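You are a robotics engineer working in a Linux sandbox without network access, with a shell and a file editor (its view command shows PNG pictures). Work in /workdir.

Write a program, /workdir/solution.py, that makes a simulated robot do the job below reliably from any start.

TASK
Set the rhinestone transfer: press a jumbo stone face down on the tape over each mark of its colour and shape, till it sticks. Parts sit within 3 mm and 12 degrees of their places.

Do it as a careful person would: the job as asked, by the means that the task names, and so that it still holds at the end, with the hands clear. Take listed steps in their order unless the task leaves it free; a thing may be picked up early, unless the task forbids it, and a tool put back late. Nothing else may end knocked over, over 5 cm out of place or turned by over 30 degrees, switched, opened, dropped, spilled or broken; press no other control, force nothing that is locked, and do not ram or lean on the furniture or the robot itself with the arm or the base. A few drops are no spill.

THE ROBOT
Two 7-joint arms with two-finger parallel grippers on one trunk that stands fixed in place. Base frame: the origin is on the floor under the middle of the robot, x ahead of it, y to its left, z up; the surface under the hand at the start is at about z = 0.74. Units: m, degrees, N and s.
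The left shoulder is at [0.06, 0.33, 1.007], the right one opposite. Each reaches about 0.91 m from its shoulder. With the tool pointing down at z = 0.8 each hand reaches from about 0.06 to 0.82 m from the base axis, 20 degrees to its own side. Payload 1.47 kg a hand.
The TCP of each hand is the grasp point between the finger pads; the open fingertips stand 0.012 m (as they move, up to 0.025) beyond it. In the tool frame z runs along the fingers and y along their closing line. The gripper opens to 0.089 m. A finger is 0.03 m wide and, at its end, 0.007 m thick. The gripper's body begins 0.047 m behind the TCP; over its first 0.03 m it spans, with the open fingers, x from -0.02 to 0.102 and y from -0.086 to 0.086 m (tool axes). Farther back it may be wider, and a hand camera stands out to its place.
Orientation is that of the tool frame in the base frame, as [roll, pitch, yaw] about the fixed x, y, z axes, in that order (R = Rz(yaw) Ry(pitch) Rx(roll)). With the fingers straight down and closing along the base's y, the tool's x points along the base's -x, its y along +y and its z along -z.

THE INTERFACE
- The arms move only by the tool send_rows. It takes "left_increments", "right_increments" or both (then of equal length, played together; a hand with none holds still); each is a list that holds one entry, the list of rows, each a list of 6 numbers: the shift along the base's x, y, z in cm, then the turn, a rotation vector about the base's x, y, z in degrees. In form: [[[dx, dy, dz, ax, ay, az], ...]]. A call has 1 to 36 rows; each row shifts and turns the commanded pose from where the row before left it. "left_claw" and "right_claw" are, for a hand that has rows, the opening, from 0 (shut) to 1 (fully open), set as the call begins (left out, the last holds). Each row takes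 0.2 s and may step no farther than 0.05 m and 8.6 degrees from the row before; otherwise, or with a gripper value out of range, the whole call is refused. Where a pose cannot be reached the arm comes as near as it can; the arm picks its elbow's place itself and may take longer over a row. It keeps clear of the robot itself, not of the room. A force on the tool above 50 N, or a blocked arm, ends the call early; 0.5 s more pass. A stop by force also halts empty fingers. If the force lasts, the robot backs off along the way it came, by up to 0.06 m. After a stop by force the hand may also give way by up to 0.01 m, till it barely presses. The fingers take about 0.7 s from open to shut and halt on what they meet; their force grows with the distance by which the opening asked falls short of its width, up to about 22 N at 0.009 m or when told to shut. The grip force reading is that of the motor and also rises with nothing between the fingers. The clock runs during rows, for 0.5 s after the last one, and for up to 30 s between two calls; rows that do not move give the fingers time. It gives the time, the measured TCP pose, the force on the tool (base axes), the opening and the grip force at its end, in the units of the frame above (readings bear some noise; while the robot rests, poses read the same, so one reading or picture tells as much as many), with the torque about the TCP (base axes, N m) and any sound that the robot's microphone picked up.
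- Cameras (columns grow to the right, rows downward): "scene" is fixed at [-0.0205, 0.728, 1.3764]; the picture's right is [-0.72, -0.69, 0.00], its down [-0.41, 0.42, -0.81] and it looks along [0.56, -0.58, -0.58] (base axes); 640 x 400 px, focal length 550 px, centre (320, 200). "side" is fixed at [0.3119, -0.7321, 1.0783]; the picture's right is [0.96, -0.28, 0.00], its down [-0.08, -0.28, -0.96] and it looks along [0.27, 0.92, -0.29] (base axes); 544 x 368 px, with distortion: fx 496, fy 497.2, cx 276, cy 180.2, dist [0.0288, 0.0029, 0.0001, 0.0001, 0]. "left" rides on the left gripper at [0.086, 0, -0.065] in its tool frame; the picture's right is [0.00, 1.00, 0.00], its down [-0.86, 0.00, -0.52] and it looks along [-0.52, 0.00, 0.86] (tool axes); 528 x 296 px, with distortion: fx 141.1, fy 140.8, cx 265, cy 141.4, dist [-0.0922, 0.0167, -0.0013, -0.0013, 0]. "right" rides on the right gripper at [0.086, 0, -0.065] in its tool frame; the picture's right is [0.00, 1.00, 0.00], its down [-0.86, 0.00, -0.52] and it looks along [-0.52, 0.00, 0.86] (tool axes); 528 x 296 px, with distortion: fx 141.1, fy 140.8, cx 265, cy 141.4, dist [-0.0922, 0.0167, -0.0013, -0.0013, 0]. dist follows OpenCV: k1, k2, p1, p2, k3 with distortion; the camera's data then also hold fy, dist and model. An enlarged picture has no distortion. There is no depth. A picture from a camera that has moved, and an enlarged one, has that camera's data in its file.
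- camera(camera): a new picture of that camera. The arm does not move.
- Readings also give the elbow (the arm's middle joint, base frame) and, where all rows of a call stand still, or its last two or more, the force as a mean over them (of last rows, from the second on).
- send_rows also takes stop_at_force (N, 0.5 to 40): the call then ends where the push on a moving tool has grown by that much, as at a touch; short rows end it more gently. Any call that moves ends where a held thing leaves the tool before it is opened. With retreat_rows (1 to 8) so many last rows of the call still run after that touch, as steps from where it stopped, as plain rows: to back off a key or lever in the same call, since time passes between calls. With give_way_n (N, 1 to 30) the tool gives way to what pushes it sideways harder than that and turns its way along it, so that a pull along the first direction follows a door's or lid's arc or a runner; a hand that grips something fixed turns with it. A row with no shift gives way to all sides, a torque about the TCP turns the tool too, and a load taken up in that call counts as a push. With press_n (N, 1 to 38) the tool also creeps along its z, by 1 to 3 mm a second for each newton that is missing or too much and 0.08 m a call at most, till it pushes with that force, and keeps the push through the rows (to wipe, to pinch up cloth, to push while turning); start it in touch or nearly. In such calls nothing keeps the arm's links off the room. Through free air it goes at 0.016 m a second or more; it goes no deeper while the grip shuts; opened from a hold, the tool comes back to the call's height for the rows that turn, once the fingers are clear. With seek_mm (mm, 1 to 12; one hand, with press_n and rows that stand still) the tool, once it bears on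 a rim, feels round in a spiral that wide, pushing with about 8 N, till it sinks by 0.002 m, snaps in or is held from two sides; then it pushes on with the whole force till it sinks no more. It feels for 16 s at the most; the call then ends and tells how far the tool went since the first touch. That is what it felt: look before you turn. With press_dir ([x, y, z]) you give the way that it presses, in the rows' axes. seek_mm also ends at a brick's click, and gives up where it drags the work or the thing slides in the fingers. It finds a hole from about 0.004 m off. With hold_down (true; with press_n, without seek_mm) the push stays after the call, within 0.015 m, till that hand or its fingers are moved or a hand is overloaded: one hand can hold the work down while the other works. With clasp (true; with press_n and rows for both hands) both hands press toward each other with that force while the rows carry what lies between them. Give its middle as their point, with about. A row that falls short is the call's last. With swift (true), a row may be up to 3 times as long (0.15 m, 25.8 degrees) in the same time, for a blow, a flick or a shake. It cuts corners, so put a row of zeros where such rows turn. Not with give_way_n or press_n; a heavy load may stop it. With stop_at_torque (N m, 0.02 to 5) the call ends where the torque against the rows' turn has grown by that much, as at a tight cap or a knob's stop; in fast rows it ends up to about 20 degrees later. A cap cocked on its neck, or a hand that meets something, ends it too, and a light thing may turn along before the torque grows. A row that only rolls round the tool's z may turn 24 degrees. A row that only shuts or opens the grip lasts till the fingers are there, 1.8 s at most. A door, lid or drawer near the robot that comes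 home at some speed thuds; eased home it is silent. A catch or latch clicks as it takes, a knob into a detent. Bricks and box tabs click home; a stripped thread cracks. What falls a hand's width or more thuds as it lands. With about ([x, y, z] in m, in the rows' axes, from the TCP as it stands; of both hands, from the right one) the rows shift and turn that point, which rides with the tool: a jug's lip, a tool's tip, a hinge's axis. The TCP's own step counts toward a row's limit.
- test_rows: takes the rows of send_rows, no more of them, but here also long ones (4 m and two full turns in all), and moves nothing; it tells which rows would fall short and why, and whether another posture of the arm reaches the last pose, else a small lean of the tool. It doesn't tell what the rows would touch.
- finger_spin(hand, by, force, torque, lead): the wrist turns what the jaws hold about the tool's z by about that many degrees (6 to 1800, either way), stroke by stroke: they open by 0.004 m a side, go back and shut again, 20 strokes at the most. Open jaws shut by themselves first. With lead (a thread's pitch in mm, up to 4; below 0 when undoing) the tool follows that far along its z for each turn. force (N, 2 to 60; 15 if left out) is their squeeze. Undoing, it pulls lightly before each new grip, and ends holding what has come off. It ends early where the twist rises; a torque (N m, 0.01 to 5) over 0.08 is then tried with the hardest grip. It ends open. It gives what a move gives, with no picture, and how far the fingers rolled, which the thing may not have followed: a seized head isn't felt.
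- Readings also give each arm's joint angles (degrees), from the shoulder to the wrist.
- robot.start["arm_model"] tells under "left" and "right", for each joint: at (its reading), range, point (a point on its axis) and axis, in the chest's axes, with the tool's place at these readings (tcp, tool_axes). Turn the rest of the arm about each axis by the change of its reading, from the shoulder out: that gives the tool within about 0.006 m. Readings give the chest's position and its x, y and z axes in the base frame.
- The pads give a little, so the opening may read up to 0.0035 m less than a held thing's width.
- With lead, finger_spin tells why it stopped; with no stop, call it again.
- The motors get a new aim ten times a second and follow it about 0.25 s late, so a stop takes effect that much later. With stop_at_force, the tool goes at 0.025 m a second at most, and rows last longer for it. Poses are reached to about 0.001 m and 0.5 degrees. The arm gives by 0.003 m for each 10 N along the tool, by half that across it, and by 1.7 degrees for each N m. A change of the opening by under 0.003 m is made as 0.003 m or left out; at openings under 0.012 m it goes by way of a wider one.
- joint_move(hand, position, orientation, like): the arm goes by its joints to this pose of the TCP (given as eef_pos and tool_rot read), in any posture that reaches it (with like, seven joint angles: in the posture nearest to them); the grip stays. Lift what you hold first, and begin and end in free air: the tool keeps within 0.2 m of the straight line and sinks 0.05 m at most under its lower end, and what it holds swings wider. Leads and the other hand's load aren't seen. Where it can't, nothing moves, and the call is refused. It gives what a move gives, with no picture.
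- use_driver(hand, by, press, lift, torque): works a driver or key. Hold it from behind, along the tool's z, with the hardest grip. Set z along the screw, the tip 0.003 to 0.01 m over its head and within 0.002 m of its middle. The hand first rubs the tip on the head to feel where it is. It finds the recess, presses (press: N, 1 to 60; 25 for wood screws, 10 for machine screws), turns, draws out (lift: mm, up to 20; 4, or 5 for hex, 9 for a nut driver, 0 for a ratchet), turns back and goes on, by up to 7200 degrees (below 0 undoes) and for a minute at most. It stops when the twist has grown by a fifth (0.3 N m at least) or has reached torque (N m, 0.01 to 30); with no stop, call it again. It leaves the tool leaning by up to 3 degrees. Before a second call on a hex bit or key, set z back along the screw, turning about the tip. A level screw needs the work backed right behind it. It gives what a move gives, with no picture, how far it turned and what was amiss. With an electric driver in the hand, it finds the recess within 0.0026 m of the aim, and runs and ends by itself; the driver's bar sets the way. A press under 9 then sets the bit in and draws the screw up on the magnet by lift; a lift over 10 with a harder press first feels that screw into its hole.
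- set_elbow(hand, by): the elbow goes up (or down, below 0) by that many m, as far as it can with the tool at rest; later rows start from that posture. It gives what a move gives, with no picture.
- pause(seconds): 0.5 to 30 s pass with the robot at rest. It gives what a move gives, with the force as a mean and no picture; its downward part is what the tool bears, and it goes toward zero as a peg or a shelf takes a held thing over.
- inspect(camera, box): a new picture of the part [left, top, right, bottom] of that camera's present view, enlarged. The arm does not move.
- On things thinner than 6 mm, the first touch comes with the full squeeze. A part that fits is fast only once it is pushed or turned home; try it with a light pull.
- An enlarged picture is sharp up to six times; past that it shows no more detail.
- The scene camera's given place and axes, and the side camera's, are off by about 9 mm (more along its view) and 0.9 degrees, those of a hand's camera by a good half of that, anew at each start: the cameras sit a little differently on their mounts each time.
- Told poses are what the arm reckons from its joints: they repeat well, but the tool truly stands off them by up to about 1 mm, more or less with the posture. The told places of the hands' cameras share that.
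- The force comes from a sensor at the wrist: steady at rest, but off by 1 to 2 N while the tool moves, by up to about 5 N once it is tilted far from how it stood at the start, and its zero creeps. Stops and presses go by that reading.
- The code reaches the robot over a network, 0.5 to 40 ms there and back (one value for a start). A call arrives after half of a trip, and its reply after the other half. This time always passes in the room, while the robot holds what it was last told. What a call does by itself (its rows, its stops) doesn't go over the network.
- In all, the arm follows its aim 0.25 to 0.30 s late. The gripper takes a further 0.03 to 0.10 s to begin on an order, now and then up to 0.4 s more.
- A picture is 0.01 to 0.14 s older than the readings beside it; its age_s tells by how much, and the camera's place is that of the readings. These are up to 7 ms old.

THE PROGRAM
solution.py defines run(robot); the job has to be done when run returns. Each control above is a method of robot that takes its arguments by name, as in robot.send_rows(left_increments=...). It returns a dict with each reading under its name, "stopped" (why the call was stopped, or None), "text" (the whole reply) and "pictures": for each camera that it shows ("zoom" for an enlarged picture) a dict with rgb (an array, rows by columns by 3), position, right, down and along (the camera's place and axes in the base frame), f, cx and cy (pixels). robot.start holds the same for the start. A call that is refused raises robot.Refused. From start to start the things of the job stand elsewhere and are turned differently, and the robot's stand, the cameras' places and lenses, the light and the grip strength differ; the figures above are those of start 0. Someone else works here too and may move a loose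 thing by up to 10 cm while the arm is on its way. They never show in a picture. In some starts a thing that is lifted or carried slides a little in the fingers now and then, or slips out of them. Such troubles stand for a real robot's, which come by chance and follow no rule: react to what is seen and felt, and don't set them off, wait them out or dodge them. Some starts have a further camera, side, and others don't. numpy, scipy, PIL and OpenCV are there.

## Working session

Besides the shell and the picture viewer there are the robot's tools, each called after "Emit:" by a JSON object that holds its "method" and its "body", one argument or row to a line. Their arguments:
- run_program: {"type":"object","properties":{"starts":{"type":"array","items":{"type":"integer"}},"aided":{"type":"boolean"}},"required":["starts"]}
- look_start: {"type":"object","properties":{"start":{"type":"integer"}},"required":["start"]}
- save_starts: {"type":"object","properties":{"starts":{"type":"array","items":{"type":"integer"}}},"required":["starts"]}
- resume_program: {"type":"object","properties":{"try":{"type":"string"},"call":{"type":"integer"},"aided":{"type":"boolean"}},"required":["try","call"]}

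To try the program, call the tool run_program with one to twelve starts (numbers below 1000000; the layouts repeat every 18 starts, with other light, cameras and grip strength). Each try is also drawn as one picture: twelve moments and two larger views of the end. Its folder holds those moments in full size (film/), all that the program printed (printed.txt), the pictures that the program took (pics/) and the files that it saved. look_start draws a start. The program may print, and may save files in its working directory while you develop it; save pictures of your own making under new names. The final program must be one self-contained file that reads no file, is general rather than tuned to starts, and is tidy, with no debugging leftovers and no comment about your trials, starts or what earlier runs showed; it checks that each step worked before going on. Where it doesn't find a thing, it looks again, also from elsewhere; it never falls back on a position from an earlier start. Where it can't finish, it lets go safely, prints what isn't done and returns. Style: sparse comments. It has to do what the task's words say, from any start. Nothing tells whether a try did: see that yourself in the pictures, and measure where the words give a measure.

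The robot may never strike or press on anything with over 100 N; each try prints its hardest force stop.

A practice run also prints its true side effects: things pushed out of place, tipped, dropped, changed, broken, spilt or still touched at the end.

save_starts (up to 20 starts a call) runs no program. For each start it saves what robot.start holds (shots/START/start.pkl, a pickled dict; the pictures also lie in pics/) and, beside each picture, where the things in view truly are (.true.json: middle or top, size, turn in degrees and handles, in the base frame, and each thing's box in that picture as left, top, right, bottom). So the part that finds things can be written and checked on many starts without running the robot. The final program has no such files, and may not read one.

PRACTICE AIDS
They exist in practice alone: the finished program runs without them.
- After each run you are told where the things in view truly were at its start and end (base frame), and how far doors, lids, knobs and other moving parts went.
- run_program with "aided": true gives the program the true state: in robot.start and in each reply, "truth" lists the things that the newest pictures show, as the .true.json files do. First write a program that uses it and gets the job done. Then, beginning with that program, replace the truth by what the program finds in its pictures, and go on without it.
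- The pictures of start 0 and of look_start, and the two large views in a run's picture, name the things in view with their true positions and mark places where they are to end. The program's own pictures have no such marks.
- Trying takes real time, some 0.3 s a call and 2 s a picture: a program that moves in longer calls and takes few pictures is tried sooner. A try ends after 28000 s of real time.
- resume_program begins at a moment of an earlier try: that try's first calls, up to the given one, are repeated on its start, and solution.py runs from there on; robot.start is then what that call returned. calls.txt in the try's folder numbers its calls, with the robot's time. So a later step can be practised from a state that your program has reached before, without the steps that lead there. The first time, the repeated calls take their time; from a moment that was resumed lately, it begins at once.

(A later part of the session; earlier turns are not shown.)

```bash
cd /workdir && cat src/d_stones.py src/e_room.py
```

```text
# ---------------------------------------------------------------- stones and marks

@dataclass(eq=False)
class Spot:
    """A stone (z is the height of its back) or a mark; `angle` is where a drop points."""
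    kind: tuple
    xy: np.ndarray
    angle: float
    z: float = 0.0
    score: float = 0.0
    eye: np.ndarray = None
    failures: int = 0

    @property
    def name(self):
        return "%s %s" % self.kind

    @property
    def is_round(self):
        return self.kind[1] == "round"

    @property
    def rim(self):
        return self.xy + turn(outline(self.kind[1])[0], self.angle)

    def pinch(self, yaws):
        """For each yaw of the hand: the point midway between the pads' contacts, and the width there."""
        across = unit(yaws + 90) @ self.rim.T
        return (self.rim[across.argmin(-1)] + self.rim[across.argmax(-1)]) / 2, np.ptp(across, axis=-1)

    def on_level(self, z):
        """The same sighting, taken to lie on another level."""
        stretch = (z - self.eye[2]) / (self.z - self.eye[2])
        return replace(self, xy=self.eye[:2] + (self.xy - self.eye[:2]) * stretch, z=z)

    def into(self, frame):
        """In the axes of a frame given as x, y, yaw."""
        return replace(self, xy=turn(self.xy - frame[:2], -frame[2]), angle=self.angle - frame[2])

    def out_of(self, frame):
        return replace(self, xy=frame[:2] + turn(self.xy, frame[2]), angle=self.angle + frame[2])


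def outline(shape):
    """Points round a stone's girdle and their outward normals."""
    t = np.radians(np.linspace(0, 360, 32, endpoint=False) + 5.6)
    if shape == "round":
        points = STONE_R * np.c_[np.cos(t), np.sin(t)]
    else:
        t = t + 0.35 * np.sin(t)
        points = np.c_[np.cos(t), np.sin(t) * np.sin(t / 2) / 0.77] * DROP_HALF
    normals = turn(np.roll(points, -1, 0) - np.roll(points, 1, 0), -90)
    return points, normals / norm(normals)[:, None]


def unlike(a, b):
    """Colour distance that makes little of shadows."""
    d = a - b
    return np.sqrt((chroma(d) ** 2).sum(-1) + (0.5 * d.mean(-1)) ** 2)


def colour_name(tint):
    name = min(HUES, key=lambda n: abs(wrap(bearing(tint) - HUES[n])))
    return name if norm(tint) > 0.12 and abs(wrap(bearing(tint) - HUES[name])) < 35 else None


def back_edge(band):
    """How well an outline parts a plain back from the ring round it."""
    inner, outer = band(0.6, -0.0011), band(0.6, 0.0011)
    back = inner.mean(-2, keepdims=True)
    return (np.sqrt(unlike(outer, inner) + 0.05) - 0.22 - 0.7 * unlike(inner, back)).mean(-1)


def mark_edge(band):
    """How well an outline parts a mark's dark border from the tape."""
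    inner, outer = band(1.15, -0.0008), band(1.15, 0.0011)
    step = outer.min(-1) - inner.min(-1)
    return (step / (abs(step) + 0.2)).mean(-1)


def match(grid, smooth, xy, shape, measure, reach):
    """Place, angle and score of the outline near xy that does best by this measure."""
    points, normals = outline(shape)
    angle, step, swing = 0.0, 0.0007, 15.0
    shifts, turns = round(reach / step), np.arange(24)

    def band(scale, offset):
        probes = np.stack([turn(points * scale + normals * offset, a) for a in angles])
        return grid.read(smooth, probes[:, None] + places[:, None])

    for _ in range(4):
        places = xy + step * (np.indices([2 * shifts + 1] * 2).reshape(2, -1).T - shifts)
        angles = [0.0] if shape == "round" else angle + swing * turns
        score = measure(band)
        a, p = peak(score)
        xy, angle = places[p], angles[a]
        shifts, turns, step, swing = 2, np.arange(-2, 3), step / 2.2, swing / 2.2
    return xy, angle, float(score.max())


def identify(grid, colours, xy, measure, reach, shapes=SHAPES):
    """The stone or mark near xy, with its shape and colour."""
    smooth = cv2.GaussianBlur(colours, None, 0.0003 / grid.step)
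    (xy, angle, score), shape = max(((match(grid, smooth, xy, s, measure, reach), s) for s in shapes),
                                    key=lambda m: m[0][2])
    tints = chroma(grid.read(smooth, xy + turn(outline(shape)[0] * 0.82, angle)))
    tint = tints.mean(0)
    even = np.mean(tints @ tint > 0.25 * tint @ tint) > 0.7
    return Spot((colour_name(tint) if even else None, shape), xy, angle, score=score)


def study(view, xy, z, measure=back_edge, reach=0.002, shapes=SHAPES):
    grid = Grid(xy, 0.019 + reach, 0.00025)
    return replace(identify(grid, view.plan(grid, z)[0], xy, measure, reach, shapes), z=z, eye=view.eye)


def find_stones(view, grid, z):
    """Face-down stones near the level z: a plain grey back ringed by the stone's colour."""
    colours, valid = view.plan(grid, z)
    smooth = cv2.GaussianBlur(colours, None, 0.0006 / grid.step)
    core = cv2.GaussianBlur(colours, None, 0.0016 / grid.step)
    margin = ndimage.distance_transform_edt(np.pad(valid, 1))[1:-1, 1:-1] * grid.step
    rows, columns = np.nonzero((norm(chroma(core)) < 0.2) & (margin > 0.0095))

    def around(radius, count):
        steps = np.round(unit(np.arange(count) * 360 / count) * radius / grid.step).astype(int)
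        return smooth[rows + steps[:, :1], columns + steps[:, 1:]]

    ring, middle = around(0.008, 12), core[rows, columns]
    score = (np.sort(np.minimum(unlike(ring, middle), 0.6), 0)[1:7].mean(0) - unlike(around(0.0035, 6), middle).mean(0)
             - 0.5 * norm(chroma(middle))) * (norm(chroma(ring.mean(0) - middle)) > 0.06)
    stones, places = [], grid.xy[rows, columns]
    while len(score) and score.max() > 0.15:
        xy = places[np.argmax(score)]
        score[norm(places - xy) < 0.012] = 0
        stones.append(study(view, xy, z))
    return [s for s in stones if s.score > 0.3]


def merge(sightings):
    """One stone for each cluster of sightings, its height found from where their rays meet."""
    clusters = []
    for s in sorted(sightings, key=lambda s: -s.score):
        home = next((c for c in clusters if norm(c[0].xy - s.xy) < 0.011), None)
        clusters.append([s]) if home is None else home.append(s)
    stones = []
    for cluster in clusters:
        kinds = [s.kind for s in cluster if s.kind[0]]
        if not kinds:
            continue
        kind = max(kinds, key=kinds.count)
        levels = cluster[0].z + np.arange(-0.008, 0.016, 0.00025)
        scatter = [np.var([s.on_level(z).xy for s in cluster], axis=0).sum() + 1e-3 * (z - cluster[0].z) ** 2 for z in levels]
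        z = levels[np.argmin(scatter)]
        z = next((level for level in (LOOSE_Z, SET_Z) if abs(z - level) < 0.002), z)
        if LOOSE_Z - 0.005 < z < SET_Z + 0.007:
            angle = bearing(sum(unit(s.angle) * s.score for s in cluster if s.kind[1] == kind[1]))
            stones.append(Spot(kind, np.median([s.on_level(z).xy for s in cluster], 0), angle, z, len(cluster)))
    return stones


def find_marks(sights):
    """The sheet's marks in its own axes, from pairs of a view and the sheet's pose."""
    grid = Grid((0, 0), SHEET_SIZE / 2, 0.0004)
    plans = [view.plan(Grid(pose[:2], SHEET_SIZE / 2, grid.step, pose[2]), BOARD_Z) for view, pose in sights]
    weights = [valid[..., None] * np.exp(4 * norm(chroma(c)) - 2 * c.mean(-1))[..., None] for c, valid in plans]
    colours = sum(w * c for w, (c, _) in zip(weights, plans)) / (sum(weights) + 1e-20)
    tinted = cv2.GaussianBlur(np.minimum(norm(chroma(colours)), 0.15), None, 0.005 / grid.step)
    marks = []
    while tinted.max() > 0.08:
        xy = grid.place(peak(tinted))
        marks.append(identify(grid, colours, xy, mark_edge, 0.005))
        tinted[norm(grid.xy - (marks[-1].xy + xy) / 2) < 0.017] = 0
    return [m for m in marks if m.score > 0.42 and m.kind[0]]


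# ---------------------------------------------------------------- room for the hand

YAWS = np.arange(0, 360, 4.0)
AHEADS = np.linspace(-0.008, 0.008, 9)
# Corners of the fingers, the knuckles and the camera, in tool axes from the fingertips.
HAND = np.array([(x, side * y, z) for x, y, z in ((0.015, 0.025, 0), (-0.015, 0.025, 0), (0.02, 0.06, -0.05),
                                                  (-0.02, 0.06, -0.05), (0.105, 0.03, -0.07)) for side in (1, -1)])


def squeeze(value, comfortable, scale):
    """A cost that sets in below a comfortable value."""
    return (np.maximum(comfortable - value, 0) / scale) ** 2


def finger_room(points, spot, yaws, aheads, slack):
    """Gap from the fingers round a stone to the points, for each yaw and each place of it along the pads."""
    middles, widths = spot.pinch(yaws)
    near = points[norm(points - spot.xy) < 0.05] - middles[:, None]
    swept = slack / 2 + FINGER_THICK
    along = np.abs(np.einsum("ypk,yk->yp", near, unit(yaws))[:, None] + aheads[:, None]) - FINGER_HALF
    across = np.abs(np.einsum("ypk,yk->yp", near, unit(yaws + 90))) - widths[:, None] / 2
    across = np.abs(across - swept / 2)[:, None] - swept / 2
    gap = np.hypot(np.maximum(along, 0), np.maximum(across, 0)) + np.minimum(np.maximum(along, across), 0)
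    return gap.min(-1, initial=0.02)


def rims(spots):
    return np.concatenate([np.zeros((0, 2))] + [s.rim for s in spots])


def askew(spot, yaws):
    """Degrees by which the pads miss a drop's long axis."""
    return np.abs(wrap(2 * (yaws - spot.angle))) / 2 * (not spot.is_round)


def setting_order(marks):
    """Colour by colour, the longest row first, and so that the fingers keep the most room."""
    def row(a, b):
        return [m for m in marks if m.kind == a.kind and abs((m.xy - a.xy) @ unit(bearing(b.xy - a.xy) + 90)) < 0.002]

    def room(mark):
        others = rims(m for m in left if m is not mark)
        return finger_room(others, mark, YAWS[askew(mark, YAWS) < 20], AHEADS, RELEASE).max()

    def later(mark):
        stem = max((row(a, b) for a in marks for b in marks if a.kind == b.kind == mark.kind), key=len)
        return list(HUES).index(mark.kind[0]), mark not in stem

    stage = {mark: later(mark) for mark in marks}
    left, order = list(marks), []
    while left:
        order.insert(0, max(left, key=lambda m: (stage[m], room(m))))
        left.remove(order[0])
    return order


class Table:
    """Where the table is bare, and where wide things stand that may be tall."""

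    def __init__(self, views, board):
        self.grid = Grid((0.55, 0), (0.45, 0.7), 0.003)
        self.wood = np.median(np.concatenate([chroma(c[valid]) for c, valid in
                                              (view.plan(self.grid, TABLE_Z) for view in views)]), 0)
        bare, seen = self.votes(views, self.grid, TABLE_Z)
        covered = ndimage.median_filter(bare <= seen / 2, 3) & (past_board(self.grid.xy, board) > 0.01)
        wide = round(0.14 / self.grid.step) | 1
        solid = ndimage.median_filter(covered, 9, mode="nearest")
        tall = ndimage.maximum_filter(ndimage.uniform_filter(np.float32(solid), wide, mode="nearest") > 0.96, wide) & solid
        self.free = ndimage.distance_transform_edt(~covered) * self.grid.step
        inward = ndimage.distance_transform_edt(tall) - ndimage.distance_transform_edt(~tall)
        self.inward = np.float32(inward * self.grid.step)

    def is_wood(self, colours):
        along, across = np.moveaxis(turn(chroma(colours), -bearing(self.wood)) / norm(self.wood), -1, 0)
        return (along > 0.6) & (along < 2.2) & (np.abs(across) < 0.2 + 0.15 * along)

    def votes(self, views, grid, z):
        plans = [view.plan(grid, z) for view in views]
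        return sum(valid & self.is_wood(c) for c, valid in plans), sum(valid.astype(int) for _, valid in plans)

    def clutter(self, views, stone):
        """Points of whatever lies round a stone on the table."""
        grid = Grid(stone.xy, 0.05, 0.001)
        bare, seen = self.votes(views, grid, stone.z)
        points = grid.xy[ndimage.binary_opening((bare == 0) & (seen > 0), iterations=2)]
        return points[norm(points[:, None] - (stone.xy + 0.5 * (stone.rim - stone.xy))).min(1, initial=1) > 0.0095]

    def is_tall(self, xy):
        return self.grid.read(self.inward, xy[None])[0] > 0

    def overhang(self, poses):
        """How far the hand reaches over tall things; these slope back, so its higher parts may do so more."""
        corners = np.array([pose.corners for pose in poses])
        return (self.grid.read(self.inward, corners[..., :2]) - 0.35 * (corners[..., 2] - BOARD_Z)).max(1)
```

```bash
cd /workdir && cat src/m_arm.py
```

```text
# ---------------------------------------------------------------- the arms

@dataclass
class Pose:
    """`tip` lies between the fingertips. At yaw 0 the camera is on the robot's side; `lean` tips the fingers."""
    tip: np.ndarray
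    yaw: float
    lean: np.ndarray = field(default_factory=lambda: np.zeros(2))

    @property
    def rotation(self):
        lean = Rotation.from_rotvec([self.lean[1], -self.lean[0], 0], degrees=True)
        return lean * Rotation.from_euler("z", self.yaw, degrees=True) * DOWN

    @property
    def tcp(self):
        return self.tip - self.rotation.apply([0, 0, TIP])

    @property
    def frame(self):
        return np.array([*self.tip[:2], self.yaw])

    @property
    def corners(self):
        return self.tip + self.rotation.apply(HAND)

    def depth(self, ahead):
        """How far under a stone's back the tip may go, and how much of the stone's side the pads then cover."""
        rise = ahead * np.sin(np.radians(self.lean @ unit(self.yaw)))
        heel = FINGER_HALF * np.sin(np.radians(norm(self.lean)))
        depth = np.minimum(BITE + rise, STONE_H - 0.001 - heel)
        return depth, depth - rise

    def at_height(self, z):
        return replace(self, tip=at(self.tip[:2], z))

    def at_least(self, z):
        return self.at_height(max(z, self.tip[2]))

    def toward(self, other, t):
        return Pose(self.tip + t * (other.tip - self.tip), self.yaw + t * (other.yaw - self.yaw),
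                    self.lean + t * (other.lean - self.lean))


class Arm:
    def __init__(self, robot, hand):
        self.robot, self.hand, self.reading = robot, hand, robot.start
        self.side = 1 if hand == "left" else -1
        model = robot.start["arm_model"][hand]
        joints = np.array(model["point"])
        self.shoulder = joints[0] + robot.start["chest position"]
        self.span = norm(joints[3] - joints[0]) + norm(joints[4] - joints[3]) - 0.014
        self.wrist_back = (model["tcp"] - joints[5]) @ np.array(model["tool_axes"])[2] + TIP
        self.wrist_aside = np.sqrt(norm(model["tcp"] - joints[5]) ** 2 - (self.wrist_back - TIP) ** 2)
        self.lens, self.start_tool = robot.start["pictures"][hand], self.tool
        self.fix, self.cast, self.sheet_size = np.zeros(6), np.zeros(3), SHEET_SIZE
        self.aim = self.pose

    @property
    def tool(self):
        axes = Rotation.from_euler("xyz", self.reading[self.hand + "_tool_rot"], degrees=True).as_matrix()
        return np.array(self.reading[self.hand + "_eef_pos"]), axes

    @property
    def pose(self):
        origin, axes = self.tool
        z = axes[:, 2]
        lean = unit(bearing(z)) * np.degrees(np.arctan2(norm(z[:2]), -z[2]))
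        forward = -(Pose(origin, 0, -lean).rotation * DOWN.inv()).apply(axes[:, 0])
        return Pose(origin + TIP * z, self.unwound(bearing(forward), origin, 180 + self.joints[6]), lean)

    @property
    def joints(self):
        return self.reading[self.hand + "_joint angles"]

    @property
    def opening(self):
        return self.reading[self.hand + "_opening"]

    @property
    def push(self):
        return self.reading[self.hand + "_wrist_force"][2]

    def outward(self, xy):
        return bearing(xy[:2] - self.shoulder[:2])

    def unwound(self, yaw, xy, around=180):
        """The yaw, give or take full turns, that lies within the wrist's range there."""
        middle = self.outward(xy) + self.side * around
        return middle + wrap(yaw - middle)

    def swing(self, yaw, xy):
        """The wrist's turn from its stop, 0 to 360 degrees."""
        return self.side * (yaw - self.outward(xy)) % 360

    def posed(self, tip, yaw, along_pads=False):
        """A pose that leans no more than the reach asks for: outward, or only in the plane of the pads."""
        way = unit(self.outward(tip))
        if along_pads:
            way = unit(yaw) * np.copysign(1, unit(yaw) @ way)
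        cos, sin = unit(np.arange(MOST_LEAN + 2)).T
        z = at(sin[:, None] * way, -cos)
        wrist = tip - self.wrist_back * z - self.shoulder
        reached = np.hypot((wrist * z).sum(1), norm(np.cross(wrist, z)) - self.wrist_aside) <= self.span
        lean = reached.argmax() if reached.any() else MOST_LEAN + 1
        return Pose(np.array(tip, float), self.unwound(yaw, tip), way * lean)

    def plain(self, xy, z, swing=25):
        return self.posed(at(xy, z), self.outward(np.array(xy)) + self.side * swing)

    def lean_for(self, xy):
        return norm(self.plain(xy, CARRY_Z).lean)

    def send(self, rows, opening=None, **options):
        options[self.hand + "_increments"] = [np.asarray(rows, float).tolist()]
        if opening is not None:
            options[self.hand + "_claw"] = min(1.0, opening / FULL_OPENING)
        self.reading = self.robot.send_rows(**options)
        return self.reading["stopped"]

    def rows(self, poses, step):
        rows, before = [], self.aim
        for pose in poses:
            swing = abs(pose.yaw - before.yaw) + norm(pose.lean - before.lean)
            count = int(max(norm(pose.tcp - before.tcp) / step, swing / 8)) + 1
            path = [before.toward(pose, k / count) for k in range(count + 1)]
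            rows += [np.r_[(b.tcp - a.tcp) * 100, (b.rotation * a.rotation.inv()).as_rotvec(degrees=True)]
                     for a, b in zip(path, path[1:])]
            before = pose
        return rows

    def move(self, *poses, opening=None, step=0.035, wait=1):
        rows = self.rows(poses, step) + [np.zeros(6)] * wait
        for k in range(0, len(rows), 36):
            if self.send(rows[k:k + 36], opening):
                self.aim = self.pose
                raise Trouble(f"the {self.hand} arm was stopped: {self.reading['stopped']}")
        goal, pose = poses[-1], self.pose
        self.aim = goal.toward(pose, 0.2)
        if norm(pose.tip - goal.tip) > 0.004 or abs(pose.yaw - goal.yaw) > 3:
            self.aim = pose
            raise Trouble(f"the {self.hand} arm did not get to {goal.tip.round(3)}")

    def lift(self, opening=None):
        self.move(self.aim.at_least(CARRY_Z), opening=opening, step=0.012)

    def park(self):
        """Out of the way, with the elbow up, which keeps the joints far from their stops."""
        rest = self.plain((0.38, self.side * 0.45), HIGH_Z)
        try:
            self.move(self.aim.at_least(HIGH_Z - 0.1), rest, opening=FULL_OPENING)
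            if abs(self.joints[2]) < 25:
                return
        except Trouble:
            if self.aim.tip[2] < HIGH_Z - 0.15:
                raise
        try:
            self.reading = self.robot.joint_move(
                hand=self.hand, position=rest.tcp.tolist(), like=[-15, -25, 0, 130, 0, 70, -150],
                orientation=rest.rotation.as_euler("xyz", degrees=True).tolist())
            self.aim = rest
        except self.robot.Refused as refusal:
            print(f"The {self.hand} arm keeps its posture: {refusal}")

    def feel(self, z, step):
        """Sinks to z or till it touches something, and tells whether it did. A touch in free air does not repeat."""
        before = np.inf
        for _ in range(6):
            depth = self.aim.tip[2] - z
            count = int(np.clip(np.ceil(depth / step), 1, 36))
            stopped = self.send([[0, 0, -depth / count * 100, 0, 0, 0]] * count, stop_at_force=TOUCH)
            self.aim = self.aim.at_height(self.pose.tip[2] if stopped else z)
            if not stopped or before - self.aim.tip[2] < 0.0006:
                break
            before = self.aim.tip[2]
        return bool(stopped)

    def set_fingers(self, opening):
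        self.send([np.zeros(6)] * 3, opening)

    def view(self, picture):
        return View(picture, self.tool, self.opening, self.fix, self.cast)

    def whole(self):
        return self.view(self.robot.camera(camera=self.hand)["pictures"][self.hand])

    def zoom(self, box):
        return self.view(self.robot.inspect(camera=self.hand, box=[int(v) for v in box])["pictures"]["zoom"])

    def look(self, xy, z, radius):
        """An enlarged picture of what lies within `radius` of a point."""
        origin, axes = self.tool
        points = at(xy + radius * unit(np.arange(0, 360, 30)), z)
        start_origin, start_axes = self.start_tool
        uv = self.view(self.lens).pixels(start_origin + (points - origin) @ axes @ start_axes.T)
        limit = np.array(self.lens["rgb"].shape[1::-1])
        low = np.clip(uv.min(0), 0, limit - 30)
        return self.zoom([*low, *np.clip(uv.max(0), low + 30, limit)])

    def tiles(self):
        """Four enlarged pictures of what lies under the hand."""
        size = np.tile(self.lens["rgb"].shape[1::-1], 2)
        return [self.zoom(np.array([u, v, u + 0.32, v + 0.32]) * size) for u in (0.2, 0.48) for v in (0, 0.27)]
```

```bash
cd /workdir && cat src/p_job.py; cat src/z_dev.py src/zz_kick.py
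```

```text
# ---------------------------------------------------------------- the job

class Job:
    def __init__(self, robot):
        self.arms = [Arm(robot, hand) for hand in ("left", "right")]
        self.arm = None
        self.board = self.table = None
        self.marks, self.stones, self.failed_grips = [], [], []
        self.placed = {}  # mark: its stone, both in the board's axes
        self.held = None  # in the hand's axes, z from the fingertips
        self.tilt = np.zeros(2)
        self.surveys = 0
        self.unsure = True

    def use(self, arm):
        if self.arm is not None and (self.arm is not arm or abs(arm.joints[2]) > 50):
            self.arm.park()
        self.arm = arm

    def travel(self, goal, opening=None):
        """To a pose at carrying height or above, by a way that keeps the hand off the tall things."""
        arm, start = self.arm, self.arm.aim.at_least(CARRY_Z)

        def overhang(path):
            return self.table.overhang(p.toward(q, t) for p, q in zip(path, path[1:]) for t in np.linspace(0, 1, 16)).max()

        def cost(path):
            return 50 * max(overhang(path) - allowed, 0) + sum(norm(p.tip - q.tip) for p, q in zip(path, path[1:]))

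        allowed = max(overhang([start, start]), overhang([goal, goal]), -0.01) + 0.002
        paths = [[start, goal]]
        if overhang(paths[0]) > allowed:
            swings = [arm.side * (p.yaw - arm.outward(p.tip)) for p in (start, goal)]
            for xy in Grid((0.52, arm.side * 0.1), (0.16, 0.24), 0.08).xy.reshape(-1, 2):
                paths.append([start, *(arm.plain(xy, max(start.tip[2], goal.tip[2]), s) for s in swings), goal])
        arm.move(*min(paths, key=cost), opening=opening)

    # ---- looking

    def find_board(self):
        arm = self.arm
        places = [(x, y * arm.side) for y in (0, 0.15, -0.12) for x in (0.52, 0.63, 0.42)]
        for xy in ([] if self.board is None else [self.board[:2] - [0.02, 0]]) + places:
            arm.move(arm.aim.at_least(HIGH_Z - 0.1), arm.plain(xy, HIGH_Z))
            pose = spot_sheet(arm.look(np.array(xy) + [0.02, 0], BOARD_Z, 0.22), arm.sheet_size)
            if pose is not None:
                if self.board is not None:
                    pose[2] = self.board[2] + wrap(2 * (pose[2] - self.board[2])) / 2
                self.board = pose
                return
        raise Trouble("the pattern board was not found")

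    def track_board(self):
        pose = fit_sheet(self.arm.whole(), self.board, self.arm.sheet_size, 0.006)
        if pose is not None:
            self.board = pose
        return pose is not None

    def calibrate(self):
        """Learns the hand camera's true place and colour cast from the sheet; gives the views of it."""
        arm = self.arm
        for _ in range(3):
            self.find_board()
            views = []
            for height, swing in ((0.17, 30), (0.17, 90), (0.17, 150), (0.05, 120), (0.05, 40)):
                forward = unit(arm.outward(self.board) + arm.side * swing)
                arm.move(arm.plain(self.board[:2] + 0.03 * forward * (height < 0.1), BOARD_Z + height, swing))
                views.append(arm.look(self.board[:2], BOARD_Z, 0.155))
            fix, pose, size, misfit = adjust(views, self.board, SHEET_SIZE)
            if misfit < 0.0012:
                arm.fix, arm.sheet_size, self.board = fix, size, pose
                arm.cast = arm.cast + colour_cast(views, pose, size)
                return [(View(v.picture, v.tool, v.opening, fix, arm.cast), pose) for v in views]
        raise Trouble(f"the {arm.hand} camera could not be calibrated")

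    def stones_in(self, views, grid=None):
        """The stones that these views show, but for those that are set."""
        sightings = []
        for view in views:
            for s in find_stones(view, grid or Grid(view.middle(LOOSE_Z), 0.28, 0.001), LOOSE_Z):
                raised = s.on_level(SET_Z)
                sightings.append(raised if past_board(raised.xy, self.board) < 0 else s)
        fixed = [s.out_of(self.board) for s in self.placed.values()]
        return [s for s in merge(sightings) if all(norm(s.xy - f.xy) > 0.01 for f in fixed)]

    def survey(self):
        """Maps the table and the loose stones; each survey looks from somewhat other places."""
        views, shift = [], 0.04 * unit(self.surveys * 135) * (self.surveys > 0)
        self.surveys += 1
        for arm in sorted(self.arms, key=lambda a: a is not self.arm):
            self.use(arm)
            far = max(0.63, self.board[0] + 0.05)
            for x, y in ((0.40, 0.42), (far + 0.03, 0.40), (far, 0.10), (0.42, 0.10)):
                arm.move(arm.aim.at_least(HIGH_Z - 0.1), arm.plain(shift + (x, arm.side * y), HIGH_Z, 30),
                         opening=FULL_OPENING)
                views += arm.tiles()
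        self.find_board()
        self.table = Table(views, self.board)
        self.stones = [s for s in self.stones_in(views) if not self.table.is_tall(s.xy)]
        self.unsure = False

    def examine(self, stone):
        """Looks at a stone from two sides or more; gives the points that the fingers have to keep off."""
        arm, views = self.arm, []
        yaw = arm.plain(stone.xy, LOOK_Z, 25 if arm.lean_for(stone.xy) < 20 else 180).yaw
        side = np.sign((arm.aim.tip[:2] - stone.xy) @ unit(yaw + 90)) or 1
        for offset in ((-0.005, 0.04 * side), (-0.005, -0.04 * side), (0.03, 0)):
            self.travel(arm.posed(at(stone.xy + turn(offset, yaw), LOOK_Z), yaw), LOOK_OPENING)
            views.append(arm.look(stone.xy, stone.z, 0.05))
            near = self.stones_in(views, Grid(stone.xy, 0.06, 0.0007)) if len(views) > 1 else []
            seen = min((s for s in near if s.kind == stone.kind), key=lambda s: norm(s.xy - stone.xy), default=None)
            if seen is not None and seen.score > 1:
                break
        if seen is None or norm(seen.xy - stone.xy) > 0.015:
            self.stones.remove(stone)
            raise Trouble(f"a {stone.name} stone is not where it was")
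        stone.xy, stone.z, stone.angle = seen.xy, seen.z, seen.angle
        if stone.z < LOOSE_Z + 0.002:
            return self.table.clutter(views, stone)
        # In a tray or on the board a stone stands proud of all but other stones.
        return rims([s for s in near if s is not seen] + [s.out_of(self.board) for s in self.placed.values()])

    # ---- planning

    def hand_costs(self, poses):
        swing = np.array([self.arm.swing(pose.yaw, pose.tip) for pose in poses])
        camera = np.array([pose.corners[-2:, 2].min() for pose in poses])
        return (swing / 200 + 100 * (abs(swing - 180) > 163) + squeeze(camera, SET_Z + 0.02, 0.004)
                + squeeze(-self.table.overhang(poses), 0.01, 0.008))[:, None]

    def setting_costs(self, target, yaws, aheads):
        room = finger_room(rims(s.out_of(self.board) for s in self.placed.values()), target, yaws, aheads, RELEASE)
        poses = [self.arm.posed(at(target.xy, SET_Z - BITE), yaw) for yaw in yaws]
        return self.hand_costs(poses) + squeeze(room, 0.007, 0.002) + 30 * (room < 0)

    def grip_pose(self, stone, yaw, ahead):
        """Over a stone, at carrying height."""
        tip = at(stone.pinch(yaw)[0] - ahead * unit(yaw), CARRY_Z)
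        return self.arm.posed(tip, yaw, along_pads=self.arm.lean_for(stone.xy) > SLIGHT_LEAN)

    def plan_grip(self, stone, clutter, mark):
        """Yaw, the stone's place along the pads, and whether this grip will also do to set it on the mark."""
        arm = self.arm
        poses = [self.grip_pose(stone, yaw, 0).at_height(stone.z - BITE) for yaw in YAWS]
        leans = np.array([[norm(pose.lean)] for pose in poses])
        bites = np.array([pose.depth(AHEADS)[1] for pose in poses])
        room = finger_room(clutter, stone, YAWS, AHEADS, TAKE_SLACK)
        costs = (self.hand_costs(poses) + squeeze(room, 0.005, 0.002) + 10 * (room < 0) + squeeze(bites, BITE, 0.001)
                 + (AHEADS / 0.007) ** 4 + (leans / 12) ** 2 + 100 * (leans > MOST_LEAN))
        for xy, yaw, ahead in self.failed_grips:
            if norm(xy - stone.xy) < 0.005:
                costs += 30 * np.exp(-(wrap(2 * (YAWS - yaw))[:, None] / 40) ** 2 - ((AHEADS - ahead) / 0.01) ** 2)
        skew = askew(stone, YAWS)[:, None]
        if mark is not None:
            target = mark.out_of(self.board)
            setting = self.setting_costs(target, YAWS + (target.angle - stone.angle) * (not stone.is_round), AHEADS)
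            both = costs + (setting.min(0) if stone.is_round else setting) + (skew / 14) ** 4
            if max(arm.lean_for(stone.xy), arm.lean_for(target.xy)) <= SLIGHT_LEAN and both.min() < costs.min() + 14:
                yaw, ahead = peak(-both)
                return YAWS[yaw], AHEADS[ahead], True
        yaw, ahead = peak(-costs - skew / 20)
        return YAWS[yaw], AHEADS[ahead], False

    def choose(self, mark):
        """The next stone and the arm for it; a stray stone on the board goes first."""
        def cost(option):
            stone, arm = option
            leans = arm.lean_for(stone.xy), arm.lean_for(mark.out_of(self.board).xy)
            return (norm(stone.xy - arm.shoulder[:2]) + 0.15 * (arm is not self.arm) + 0.03 * sum(leans)
                    + (max(leans) > SLIGHT_LEAN) + stone.failures + 0.5 * (stone.score < 2) - 3 * strays(stone))

        def strays(stone):
            return past_board(stone.xy, self.board) < 0 and stone.kind in [m.kind for m in self.marks]

        options = [(s, arm) for s in self.stones for arm in self.arms if (s.kind == mark.kind or strays(s))
                   and s.failures < 3 and arm.side * s.xy[1] > -0.2 and arm.lean_for(s.xy) <= MOST_LEAN]
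        return min(options, key=cost, default=None)

    def free_place(self):
        """A bare place near the board that both arms reach."""
        xy = self.table.grid.xy
        room = np.minimum.reduce([self.table.free, past_board(xy, self.board)]
                                 + [norm(xy - s.xy) - STONE_R for s in self.stones])
        farthest = np.maximum(*(norm(xy - arm.shoulder[:2]) for arm in self.arms))
        cost = squeeze(room, 0.055, 0.01) + squeeze(-farthest, -0.62, 0.02) + squeeze(xy[..., 0], 0.33, 0.02)
        return xy[peak(-cost - norm(xy - self.arm.aim.tip[:2]))]

    # ---- handling

    def take(self, stone, yaw, ahead):
        arm, width = self.arm, stone.pinch(yaw)[1]
        self.travel(self.grip_pose(stone, yaw, ahead).at_least(stone.z + 0.03), width + TAKE_SLACK)
        seen = study(arm.look(stone.xy, stone.z, 0.03), stone.xy, stone.z, reach=0.004, shapes=stone.kind[1:])
        if seen.score < 0.25:
            raise Trouble(f"a {stone.name} stone is not where it was")
        stone.xy, stone.angle = seen.xy, seen.angle
        pose = self.grip_pose(stone, yaw, ahead)
        depth, bite = pose.depth(ahead)
        arm.move(pose.at_height(stone.z - depth + STONE_H + 0.001), step=0.012)
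        if arm.feel(stone.z - depth, 0.001):
            if arm.aim.tip[2] > stone.z - depth + bite - 0.0025:
                raise Trouble(f"the fingers met something beside a {stone.name} stone")
            arm.move(arm.aim.at_height(arm.aim.tip[2] + 0.0006))
        arm.set_fingers(0)
        if not 0.014 < arm.opening < width + 0.004:
            arm.set_fingers(width + TAKE_SLACK)
            raise Trouble(f"the fingers did not get hold of a {stone.name} stone")
        self.stones.remove(stone)
        self.held = replace(stone.into(arm.pose.frame), z=stone.z - arm.pose.tip[2])
        self.tilt = turn(arm.aim.lean, -arm.aim.yaw)
        arm.lift()

    def let_go(self):
        arm, width = self.arm, self.arm.opening
        for _ in range(3):
            if arm.opening < width + RELEASE / 2:
                arm.set_fingers(width + RELEASE)
        stone, self.held = self.held.out_of(arm.pose.frame), None
        return stone

    def put_aside(self):
        arm = self.arm
        for _ in range(3):
            xy = self.free_place()
            pose = arm.plain(xy, CARRY_Z + 0.005, 25 if self.tilt[0] > -SLIGHT_LEAN else 180)
            pose.lean = turn(self.tilt, pose.yaw)
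            self.travel(pose)
            level = LOOSE_Z - self.held.z
            arm.move(pose.at_height(level + 0.014), step=0.012)
            arm.feel(level - 0.004, 0.0008)
            if arm.aim.tip[2] < level + 0.004:
                break
            self.table.free[norm(self.table.grid.xy - xy) < 0.06] = 0
            arm.lift()
        else:
            arm.feel(level - 0.004, 0.0015)
        self.stones.append(replace(self.let_go(), z=LOOSE_Z, score=2))
        arm.lift()

    def seat(self, target):
        """The pose that brings the held stone onto the target with the most room for the fingers."""
        arm, held = self.arm, self.held
        yaws = YAWS if held.is_round else np.array([target.angle - held.angle])
        costs = self.setting_costs(target, yaws, held.pinch(0)[0][:1])[:, 0] + abs(wrap(yaws - arm.aim.yaw)) / 200
        if costs.min() > 40:
            raise Trouble(f"the fingers have no room at a {target.name} mark with this grip")
        yaw = yaws[np.argmin(costs)]
        return arm.posed(at(target.xy - turn(held.xy, yaw), CARRY_Z), yaw)

    def line_up(self, mark):
        """Hovers over the mark and measures it and the held stone; gives the mark as seen and the held stone's view."""
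        arm, target, searched = self.arm, mark.out_of(self.board), False
        for _ in range(5):
            self.travel(self.seat(target))
            tracked = self.track_board()
            target, pose = mark.out_of(self.board), arm.pose
            view = arm.look(target.xy - 0.012 * unit(pose.yaw), BOARD_Z + 0.02, 0.04)
            seen = study(view, target.xy, BOARD_Z, mark_edge, 0.002, mark.kind[1:])
            if tracked and seen.score > 0.4 and seen.kind == mark.kind:
                target = replace(target, xy=seen.xy)
            elif not searched:
                self.find_board()
                target, searched = mark.out_of(self.board), True
                continue
            stone = study(view, self.held.out_of(pose.frame).xy, pose.tip[2] + self.held.z, reach=0.008,
                          shapes=self.held.kind[1:])
            log("hover", mark=(seen.xy - mark.out_of(self.board).xy) * 1e3, score=[seen.score, stone.score],
                held=(stone.into(pose.frame).xy - self.held.xy) * 1e3, angle=wrap(stone.angle - pose.yaw - self.held.angle))
            if stone.score < 0.2:
                raise Trouble(f"the {mark.name} stone does not sit well in the fingers")
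            self.held = replace(stone.into(pose.frame), kind=self.held.kind, z=self.held.z)
            goal = self.seat(target)
            if norm(goal.tip - pose.tip) < 0.008 and abs(goal.yaw - pose.yaw) < 13:
                return target, stone, pose
        raise Trouble(f"the hand could not be lined up with a {mark.name} mark")

    def lay(self, target, sighting, hover):
        """Lowers the held stone till it touches the tape. That tells how high it sits, which refines its sighting."""
        arm = self.arm
        for _ in range(3):
            level, goal = SET_Z - self.held.z, self.seat(target)
            arm.move(goal.at_height(min(level + 0.012, arm.aim.tip[2] + 0.003)), step=0.012)
            if not arm.feel(level - 0.004, 0.0006):
                raise Trouble(f"the {target.name} stone did not meet the tape")
            rise = SET_Z - arm.pose.tip[2]
            if rise < 0.001:
                raise Trouble(f"something is in the way at a {target.name} mark")
            again = sighting.on_level(hover.tip[2] + rise).into(hover.frame)
            self.held = replace(self.held, xy=again.xy, z=rise)
            miss = self.held.out_of(arm.pose.frame).xy - target.xy
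            log("lay", dz=(arm.pose.tip[2] - level) * 1e3, arm=(arm.pose.tip - goal.tip)[:2] * 1e3, miss=miss * 1e3, f=arm.push, yaw=arm.aim.yaw, j=arm.joints[2:4], room=finger_room(rims(s.out_of(self.board) for s in self.placed.values()), target, np.array([arm.aim.yaw]), self.held.pinch(0)[0][:1], RELEASE)[0, 0] * 1e3)
            if norm(miss) < 0.0013:
                break
        return self.let_go()

    def press(self, stone):
        """Presses a stone onto the tape with the shut fingertips."""
        arm = self.arm
        arm.move(arm.aim.at_least(SET_Z + 0.006), step=0.006)
        heel = np.clip(turn(arm.aim.lean, -arm.aim.yaw) / 2, -1, 1) * [FINGER_HALF - 0.004, FINGER_THICK - 0.003]
        pose = arm.posed(at(stone.xy + turn(heel, arm.aim.yaw), CARRY_Z), arm.aim.yaw).at_height(SET_Z + 0.005)
        arm.move(pose, opening=0, wait=2)
        idle = arm.push
        if not arm.feel(SET_Z - 0.003, 0.0008):
            raise Trouble(f"the {stone.name} stone is not under the fingers")
        arm.send([np.zeros(6)] * 6, press_n=PRESS + max(idle, 0))
        pressed = arm.push - idle
        log("press", f=pressed, idle=idle, z=(arm.pose.tip[2] - SET_Z) * 1e3, xy=(arm.pose.tip - pose.tip)[:2] * 1e3)
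        arm.aim = arm.aim.at_height(arm.pose.tip[2] - 0.0004 * pressed)
        arm.move(arm.aim.at_height(CARRY_Z), step=0.03)
        if pressed < PRESS / 2:
            raise Trouble(f"the {stone.name} stone was pressed too lightly")

    def judge(self, mark, stone, slack):
        """Keeps a stone (in the board's axes) as set if it sits on the mark, else as one to be taken up again."""
        turned = abs(wrap(stone.angle - mark.angle)) * (not mark.is_round)
        self.placed.pop(mark, None)
        if norm(stone.xy - mark.xy) < 0.003 * slack and turned < 12 * slack:
            self.placed[mark] = stone
        else:
            self.stones.append(replace(stone.out_of(self.board), score=2))
            print(f"A {mark.name} stone is {norm(stone.xy - mark.xy) * 1e3:.1f} mm and {turned:.0f} degrees off.")

    def set_held(self, mark):
        arm = self.arm
        target, sighting, hover = self.line_up(mark)
        bias = target.into(self.board).xy - mark.xy
        self.unsure = True
        self.press(self.lay(target, sighting, hover))
        arm.move(hover, opening=LOOK_OPENING)
        if not self.track_board():
            self.find_board()
            self.travel(arm.posed(at(mark.out_of(self.board).xy, CARRY_Z), hover.yaw))
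            self.track_board()
        xy = mark.out_of(self.board).xy
        stone = study(arm.look(xy, SET_Z, 0.03), xy, SET_Z, reach=0.005, shapes=mark.kind[1:])
        if stone.score < 0.25:
            raise Trouble(f"no stone shows on a {mark.name} mark")
        stone = stone.into(self.board)
        log("check", err=(stone.xy - bias - mark.xy) * 1e3, angle=wrap(stone.angle - mark.angle), score=stone.score)
        self.judge(mark, replace(stone, kind=mark.kind, xy=stone.xy - bias), 0.7)
        self.unsure = False

    def step(self, mark):
        """Moves one stone: onto the mark if it can, else to a handier place."""
        option = None if self.unsure else self.choose(mark)
        if option is None:
            self.survey()
            option = self.choose(mark)
        if option is None:
            raise Trouble(f"no {mark.name} stone was found")
        stone, arm = option
        self.use(arm)
        stone.failures += 1
        clutter = self.examine(stone)
        yaw, ahead, direct = self.plan_grip(stone, clutter, mark if stone.kind == mark.kind else None)
        log("take " + arm.hand[0] + " " + stone.name, n=self.marks.index(mark), xy=stone.xy * 1e3, z=stone.z * 1e3, yaw=yaw, ahead=ahead * 1e3, direct=direct, lean=norm(self.grip_pose(stone, yaw, ahead).lean), room=finger_room(clutter, stone, np.array([yaw]), np.array([ahead]), TAKE_SLACK)[0, 0] * 1e3, j=arm.joints[2:4], t=arm.reading["t"])
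        self.failed_grips.append((stone.xy, yaw, ahead))
        self.take(stone, yaw, ahead)
        self.failed_grips.pop()
        self.set_held(mark) if direct else self.put_aside()

    def recover(self):
        """After trouble: up, and what is still held goes down on a bare place."""
        for _ in range(3):
            try:
                if self.held is not None and self.arm.opening < 0.012:
                    self.held, self.unsure = None, True
                self.arm.lift()
                if self.held is not None:
                    self.put_aside()
                return
            except Trouble as trouble:
                print(f"While recovering, {trouble}.")

    def review(self):
        """Measures every set stone once more, from two sides."""
        self.use(min(self.arms, key=lambda a: norm(self.board[:2] - a.shoulder[:2])))
        arm, sightings = self.arm, {mark: [] for mark in self.placed}
        self.find_board()
        for swing in (30, 130):
            self.travel(arm.plain(self.board[:2], BOARD_Z + 0.13, swing), FULL_OPENING)
            if not self.track_board():
                raise Trouble("the board's edges do not show")
            for mark, found in sightings.items():
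                xy = mark.out_of(self.board).xy
                found.append(study(arm.look(xy, SET_Z, 0.03), xy, SET_Z, reach=0.005).into(self.board))
        for mark, found in sightings.items():
            good = [s for s in found if s.score > 0.25 and s.kind[0] in (None, mark.kind[0])]
            if good:
                angle = max(good, key=lambda s: s.score).angle
                self.judge(mark, Spot(mark.kind, np.mean([s.xy for s in good], 0), angle, SET_Z), 0.9)
            else:
                del self.placed[mark]
                self.unsure = True
        log("review", err=[norm(s.xy - m.xy) * 1e3 for m, s in self.placed.items()], angle=[wrap(s.angle - m.angle) for m, s in self.placed.items() if not m.is_round])

    def work(self):
        sights = []
        for arm in self.arms:
            arm.park()
        for arm in self.arms:
            self.use(arm)
            sights += self.calibrate()
        self.marks = setting_order(find_marks(sights))
        self.survey()
        for _ in range(3):
            for mark in self.marks:
                for _ in range(6):
                    if mark not in self.placed:
                        self.attempt(self.step, mark)
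            if self.attempt(self.review) and len(self.placed) == len(self.marks):
                return

    def attempt(self, action, *arguments):
        try:
            action(*arguments)
            return True
        except Trouble as trouble:
            print(f"Trying again: {trouble}.")
            self.recover()
            return False


def run(robot):
    job = Job(robot)
    try:
        job.work()
    except (Trouble, robot.Refused) as trouble:
        print(f"Giving up: {trouble}.")
    if job.arm is not None:
        job.recover()
        job.attempt(job.arm.park)
    missing = [mark.name for mark in job.marks if mark not in job.placed]
    if job.marks and not missing:
        print(f"All {len(job.marks)} stones are set.")
    else:
        print("Not done:", ", ".join(missing) or "the marks were not read.")


# ================= development only
import pickle as _pickle, sys as _sys, traceback as _tb, builtins as _b
_LOG, _LINES, _COUNT = [], [], [0]
def log(tag, **values):
    _LINES.append(f"[{len(_LOG)}] " + tag + " " + " ".join(f"{k}={np.round(np.asarray(v, float), 2 if k == 'score' else 1).tolist()}" for k, v in values.items()))
def print(*a):
    _COUNT[0] += 1
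    if _COUNT[0] < 6 or "stones are set" in str(a[0]) or "Not done" in str(a[0]): _b.print(f"[{len(_LOG)}]", *[str(x)[-200:] for x in a])
    _LINES.append(f"[{len(_LOG)}] !! " + " ".join(map(str, a)))
_view = Arm.view
def _logged(self, picture):
    v = _view(self, picture)
    if picture is not self.lens:
        f = _sys._getframe(1); names = []
        while f and len(names) < 5: names.append(f.f_code.co_name); f = f.f_back
        _LOG.append(dict(hand=self.hand, tool=v.tool, opening=v.opening, fix=self.fix.copy(), cast=self.cast.copy(), stack=names, t=self.reading["t"],
                         picture={k: x for k, x in picture.items() if k != "rgb"}, board=_JOB[0].board if _JOB else None,
                         png=cv2.imencode(".png", picture["rgb"])[1]))
    return v
Arm.view = _logged
_JOB = []
_init = Job.__init__
def _init2(self, robot):
    _init(self, robot); _JOB.append(self)
Job.__init__ = _init2
_survey = Job.survey
def _survey2(self):
    _survey(self)
    _LINES.append(f"[{len(_LOG)}] survey " + " ".join(f"{s.kind[0][0]}{s.kind[1][0]}{s.score}({s.xy[0]*1e3:.0f},{s.xy[1]*1e3:.0f},{s.z*1e3-749:.0f})" for s in sorted(self.stones, key=lambda s: s.kind)))
Job.survey = _survey2
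_run = run
def run(robot):
    try:
        _run(robot)
        if "after" in globals(): after(robot, _JOB[0])
    except Exception:
        print(_tb.format_exc())
    finally:
        _pickle.dump(_LOG, open("views.pkl", "wb"))
        open("log.txt", "w").write("\n".join(_LINES) + "\n")
        _b.print(*[l for l in _LINES if " kick " in l][-1:])


def after(robot, job):
    """Practice only: an unpressed control stone is dropped on the sheet, the board is jolted, and all is measured again."""
    before = {m: s.xy.copy() for m, s in job.placed.items()}
    control = None
    spare = [(s, a) for s in job.stones for a in job.arms if s.kind[0] == "purple" and a.side * s.xy[1] > -0.1 and a.lean_for(s.xy) < 3]
    if spare:
        stone, arm = spare[0]
        job.use(arm)
        yaw, ahead, _ = job.plan_grip(stone, job.examine(stone), None)
        job.take(stone, yaw, ahead)
        control = Spot(stone.kind, max((k * np.array([0.035, -0.028]) for k in (1, -1)), key=lambda p: min(norm(p - m.xy) for m in job.marks)), 0.0)
        job.travel(job.seat(control.out_of(job.board)))
        arm.move(arm.aim.at_height(SET_Z - job.held.z + 0.0025), step=0.006)
        job.let_go(); arm.lift()
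        job.placed[control] = control
        job.judge = lambda mark, stone, slack: job.placed.__setitem__(mark, stone)
        job.review()
        before = {m: s.xy.copy() for m, s in job.placed.items()}
    arm = job.arm
    job.find_board(); job.survey()
    sides = [unit(job.board[2] + a) * (SHEET_SIZE[a // 90 % 2] / 2 + FRAME) for a in (0, 90, 180, 270)]
    side = min(sides, key=lambda v: v[0]); n = side / norm(side)
    job.use(job.arms[0]); arm = job.arm
    pose = arm.posed(at(job.board[:2] + side + n * 0.05, 0.8), bearing(-n))
    job.travel(pose, 0)
    arm.move(pose.at_height(0.7445), step=0.01)
    arm.send([[*(-n * 6.0), 0, 0, 0, 0], [0] * 6], swift=True)
    arm.aim = arm.pose
    arm.move(replace(arm.aim, tip=arm.aim.tip + [*(n * 0.02), 0])); arm.lift()
    old = job.board.copy()
    job.judge = lambda mark, stone, slack: job.placed.__setitem__(mark, stone)
    job.review()
    log("kick review", board=(job.board - old) * [1e3, 1e3, 1], control=control is not None,
        moved=[norm(job.placed[m].xy - xy) * 1e3 if m in job.placed else 99 for m, xy in before.items()])
```

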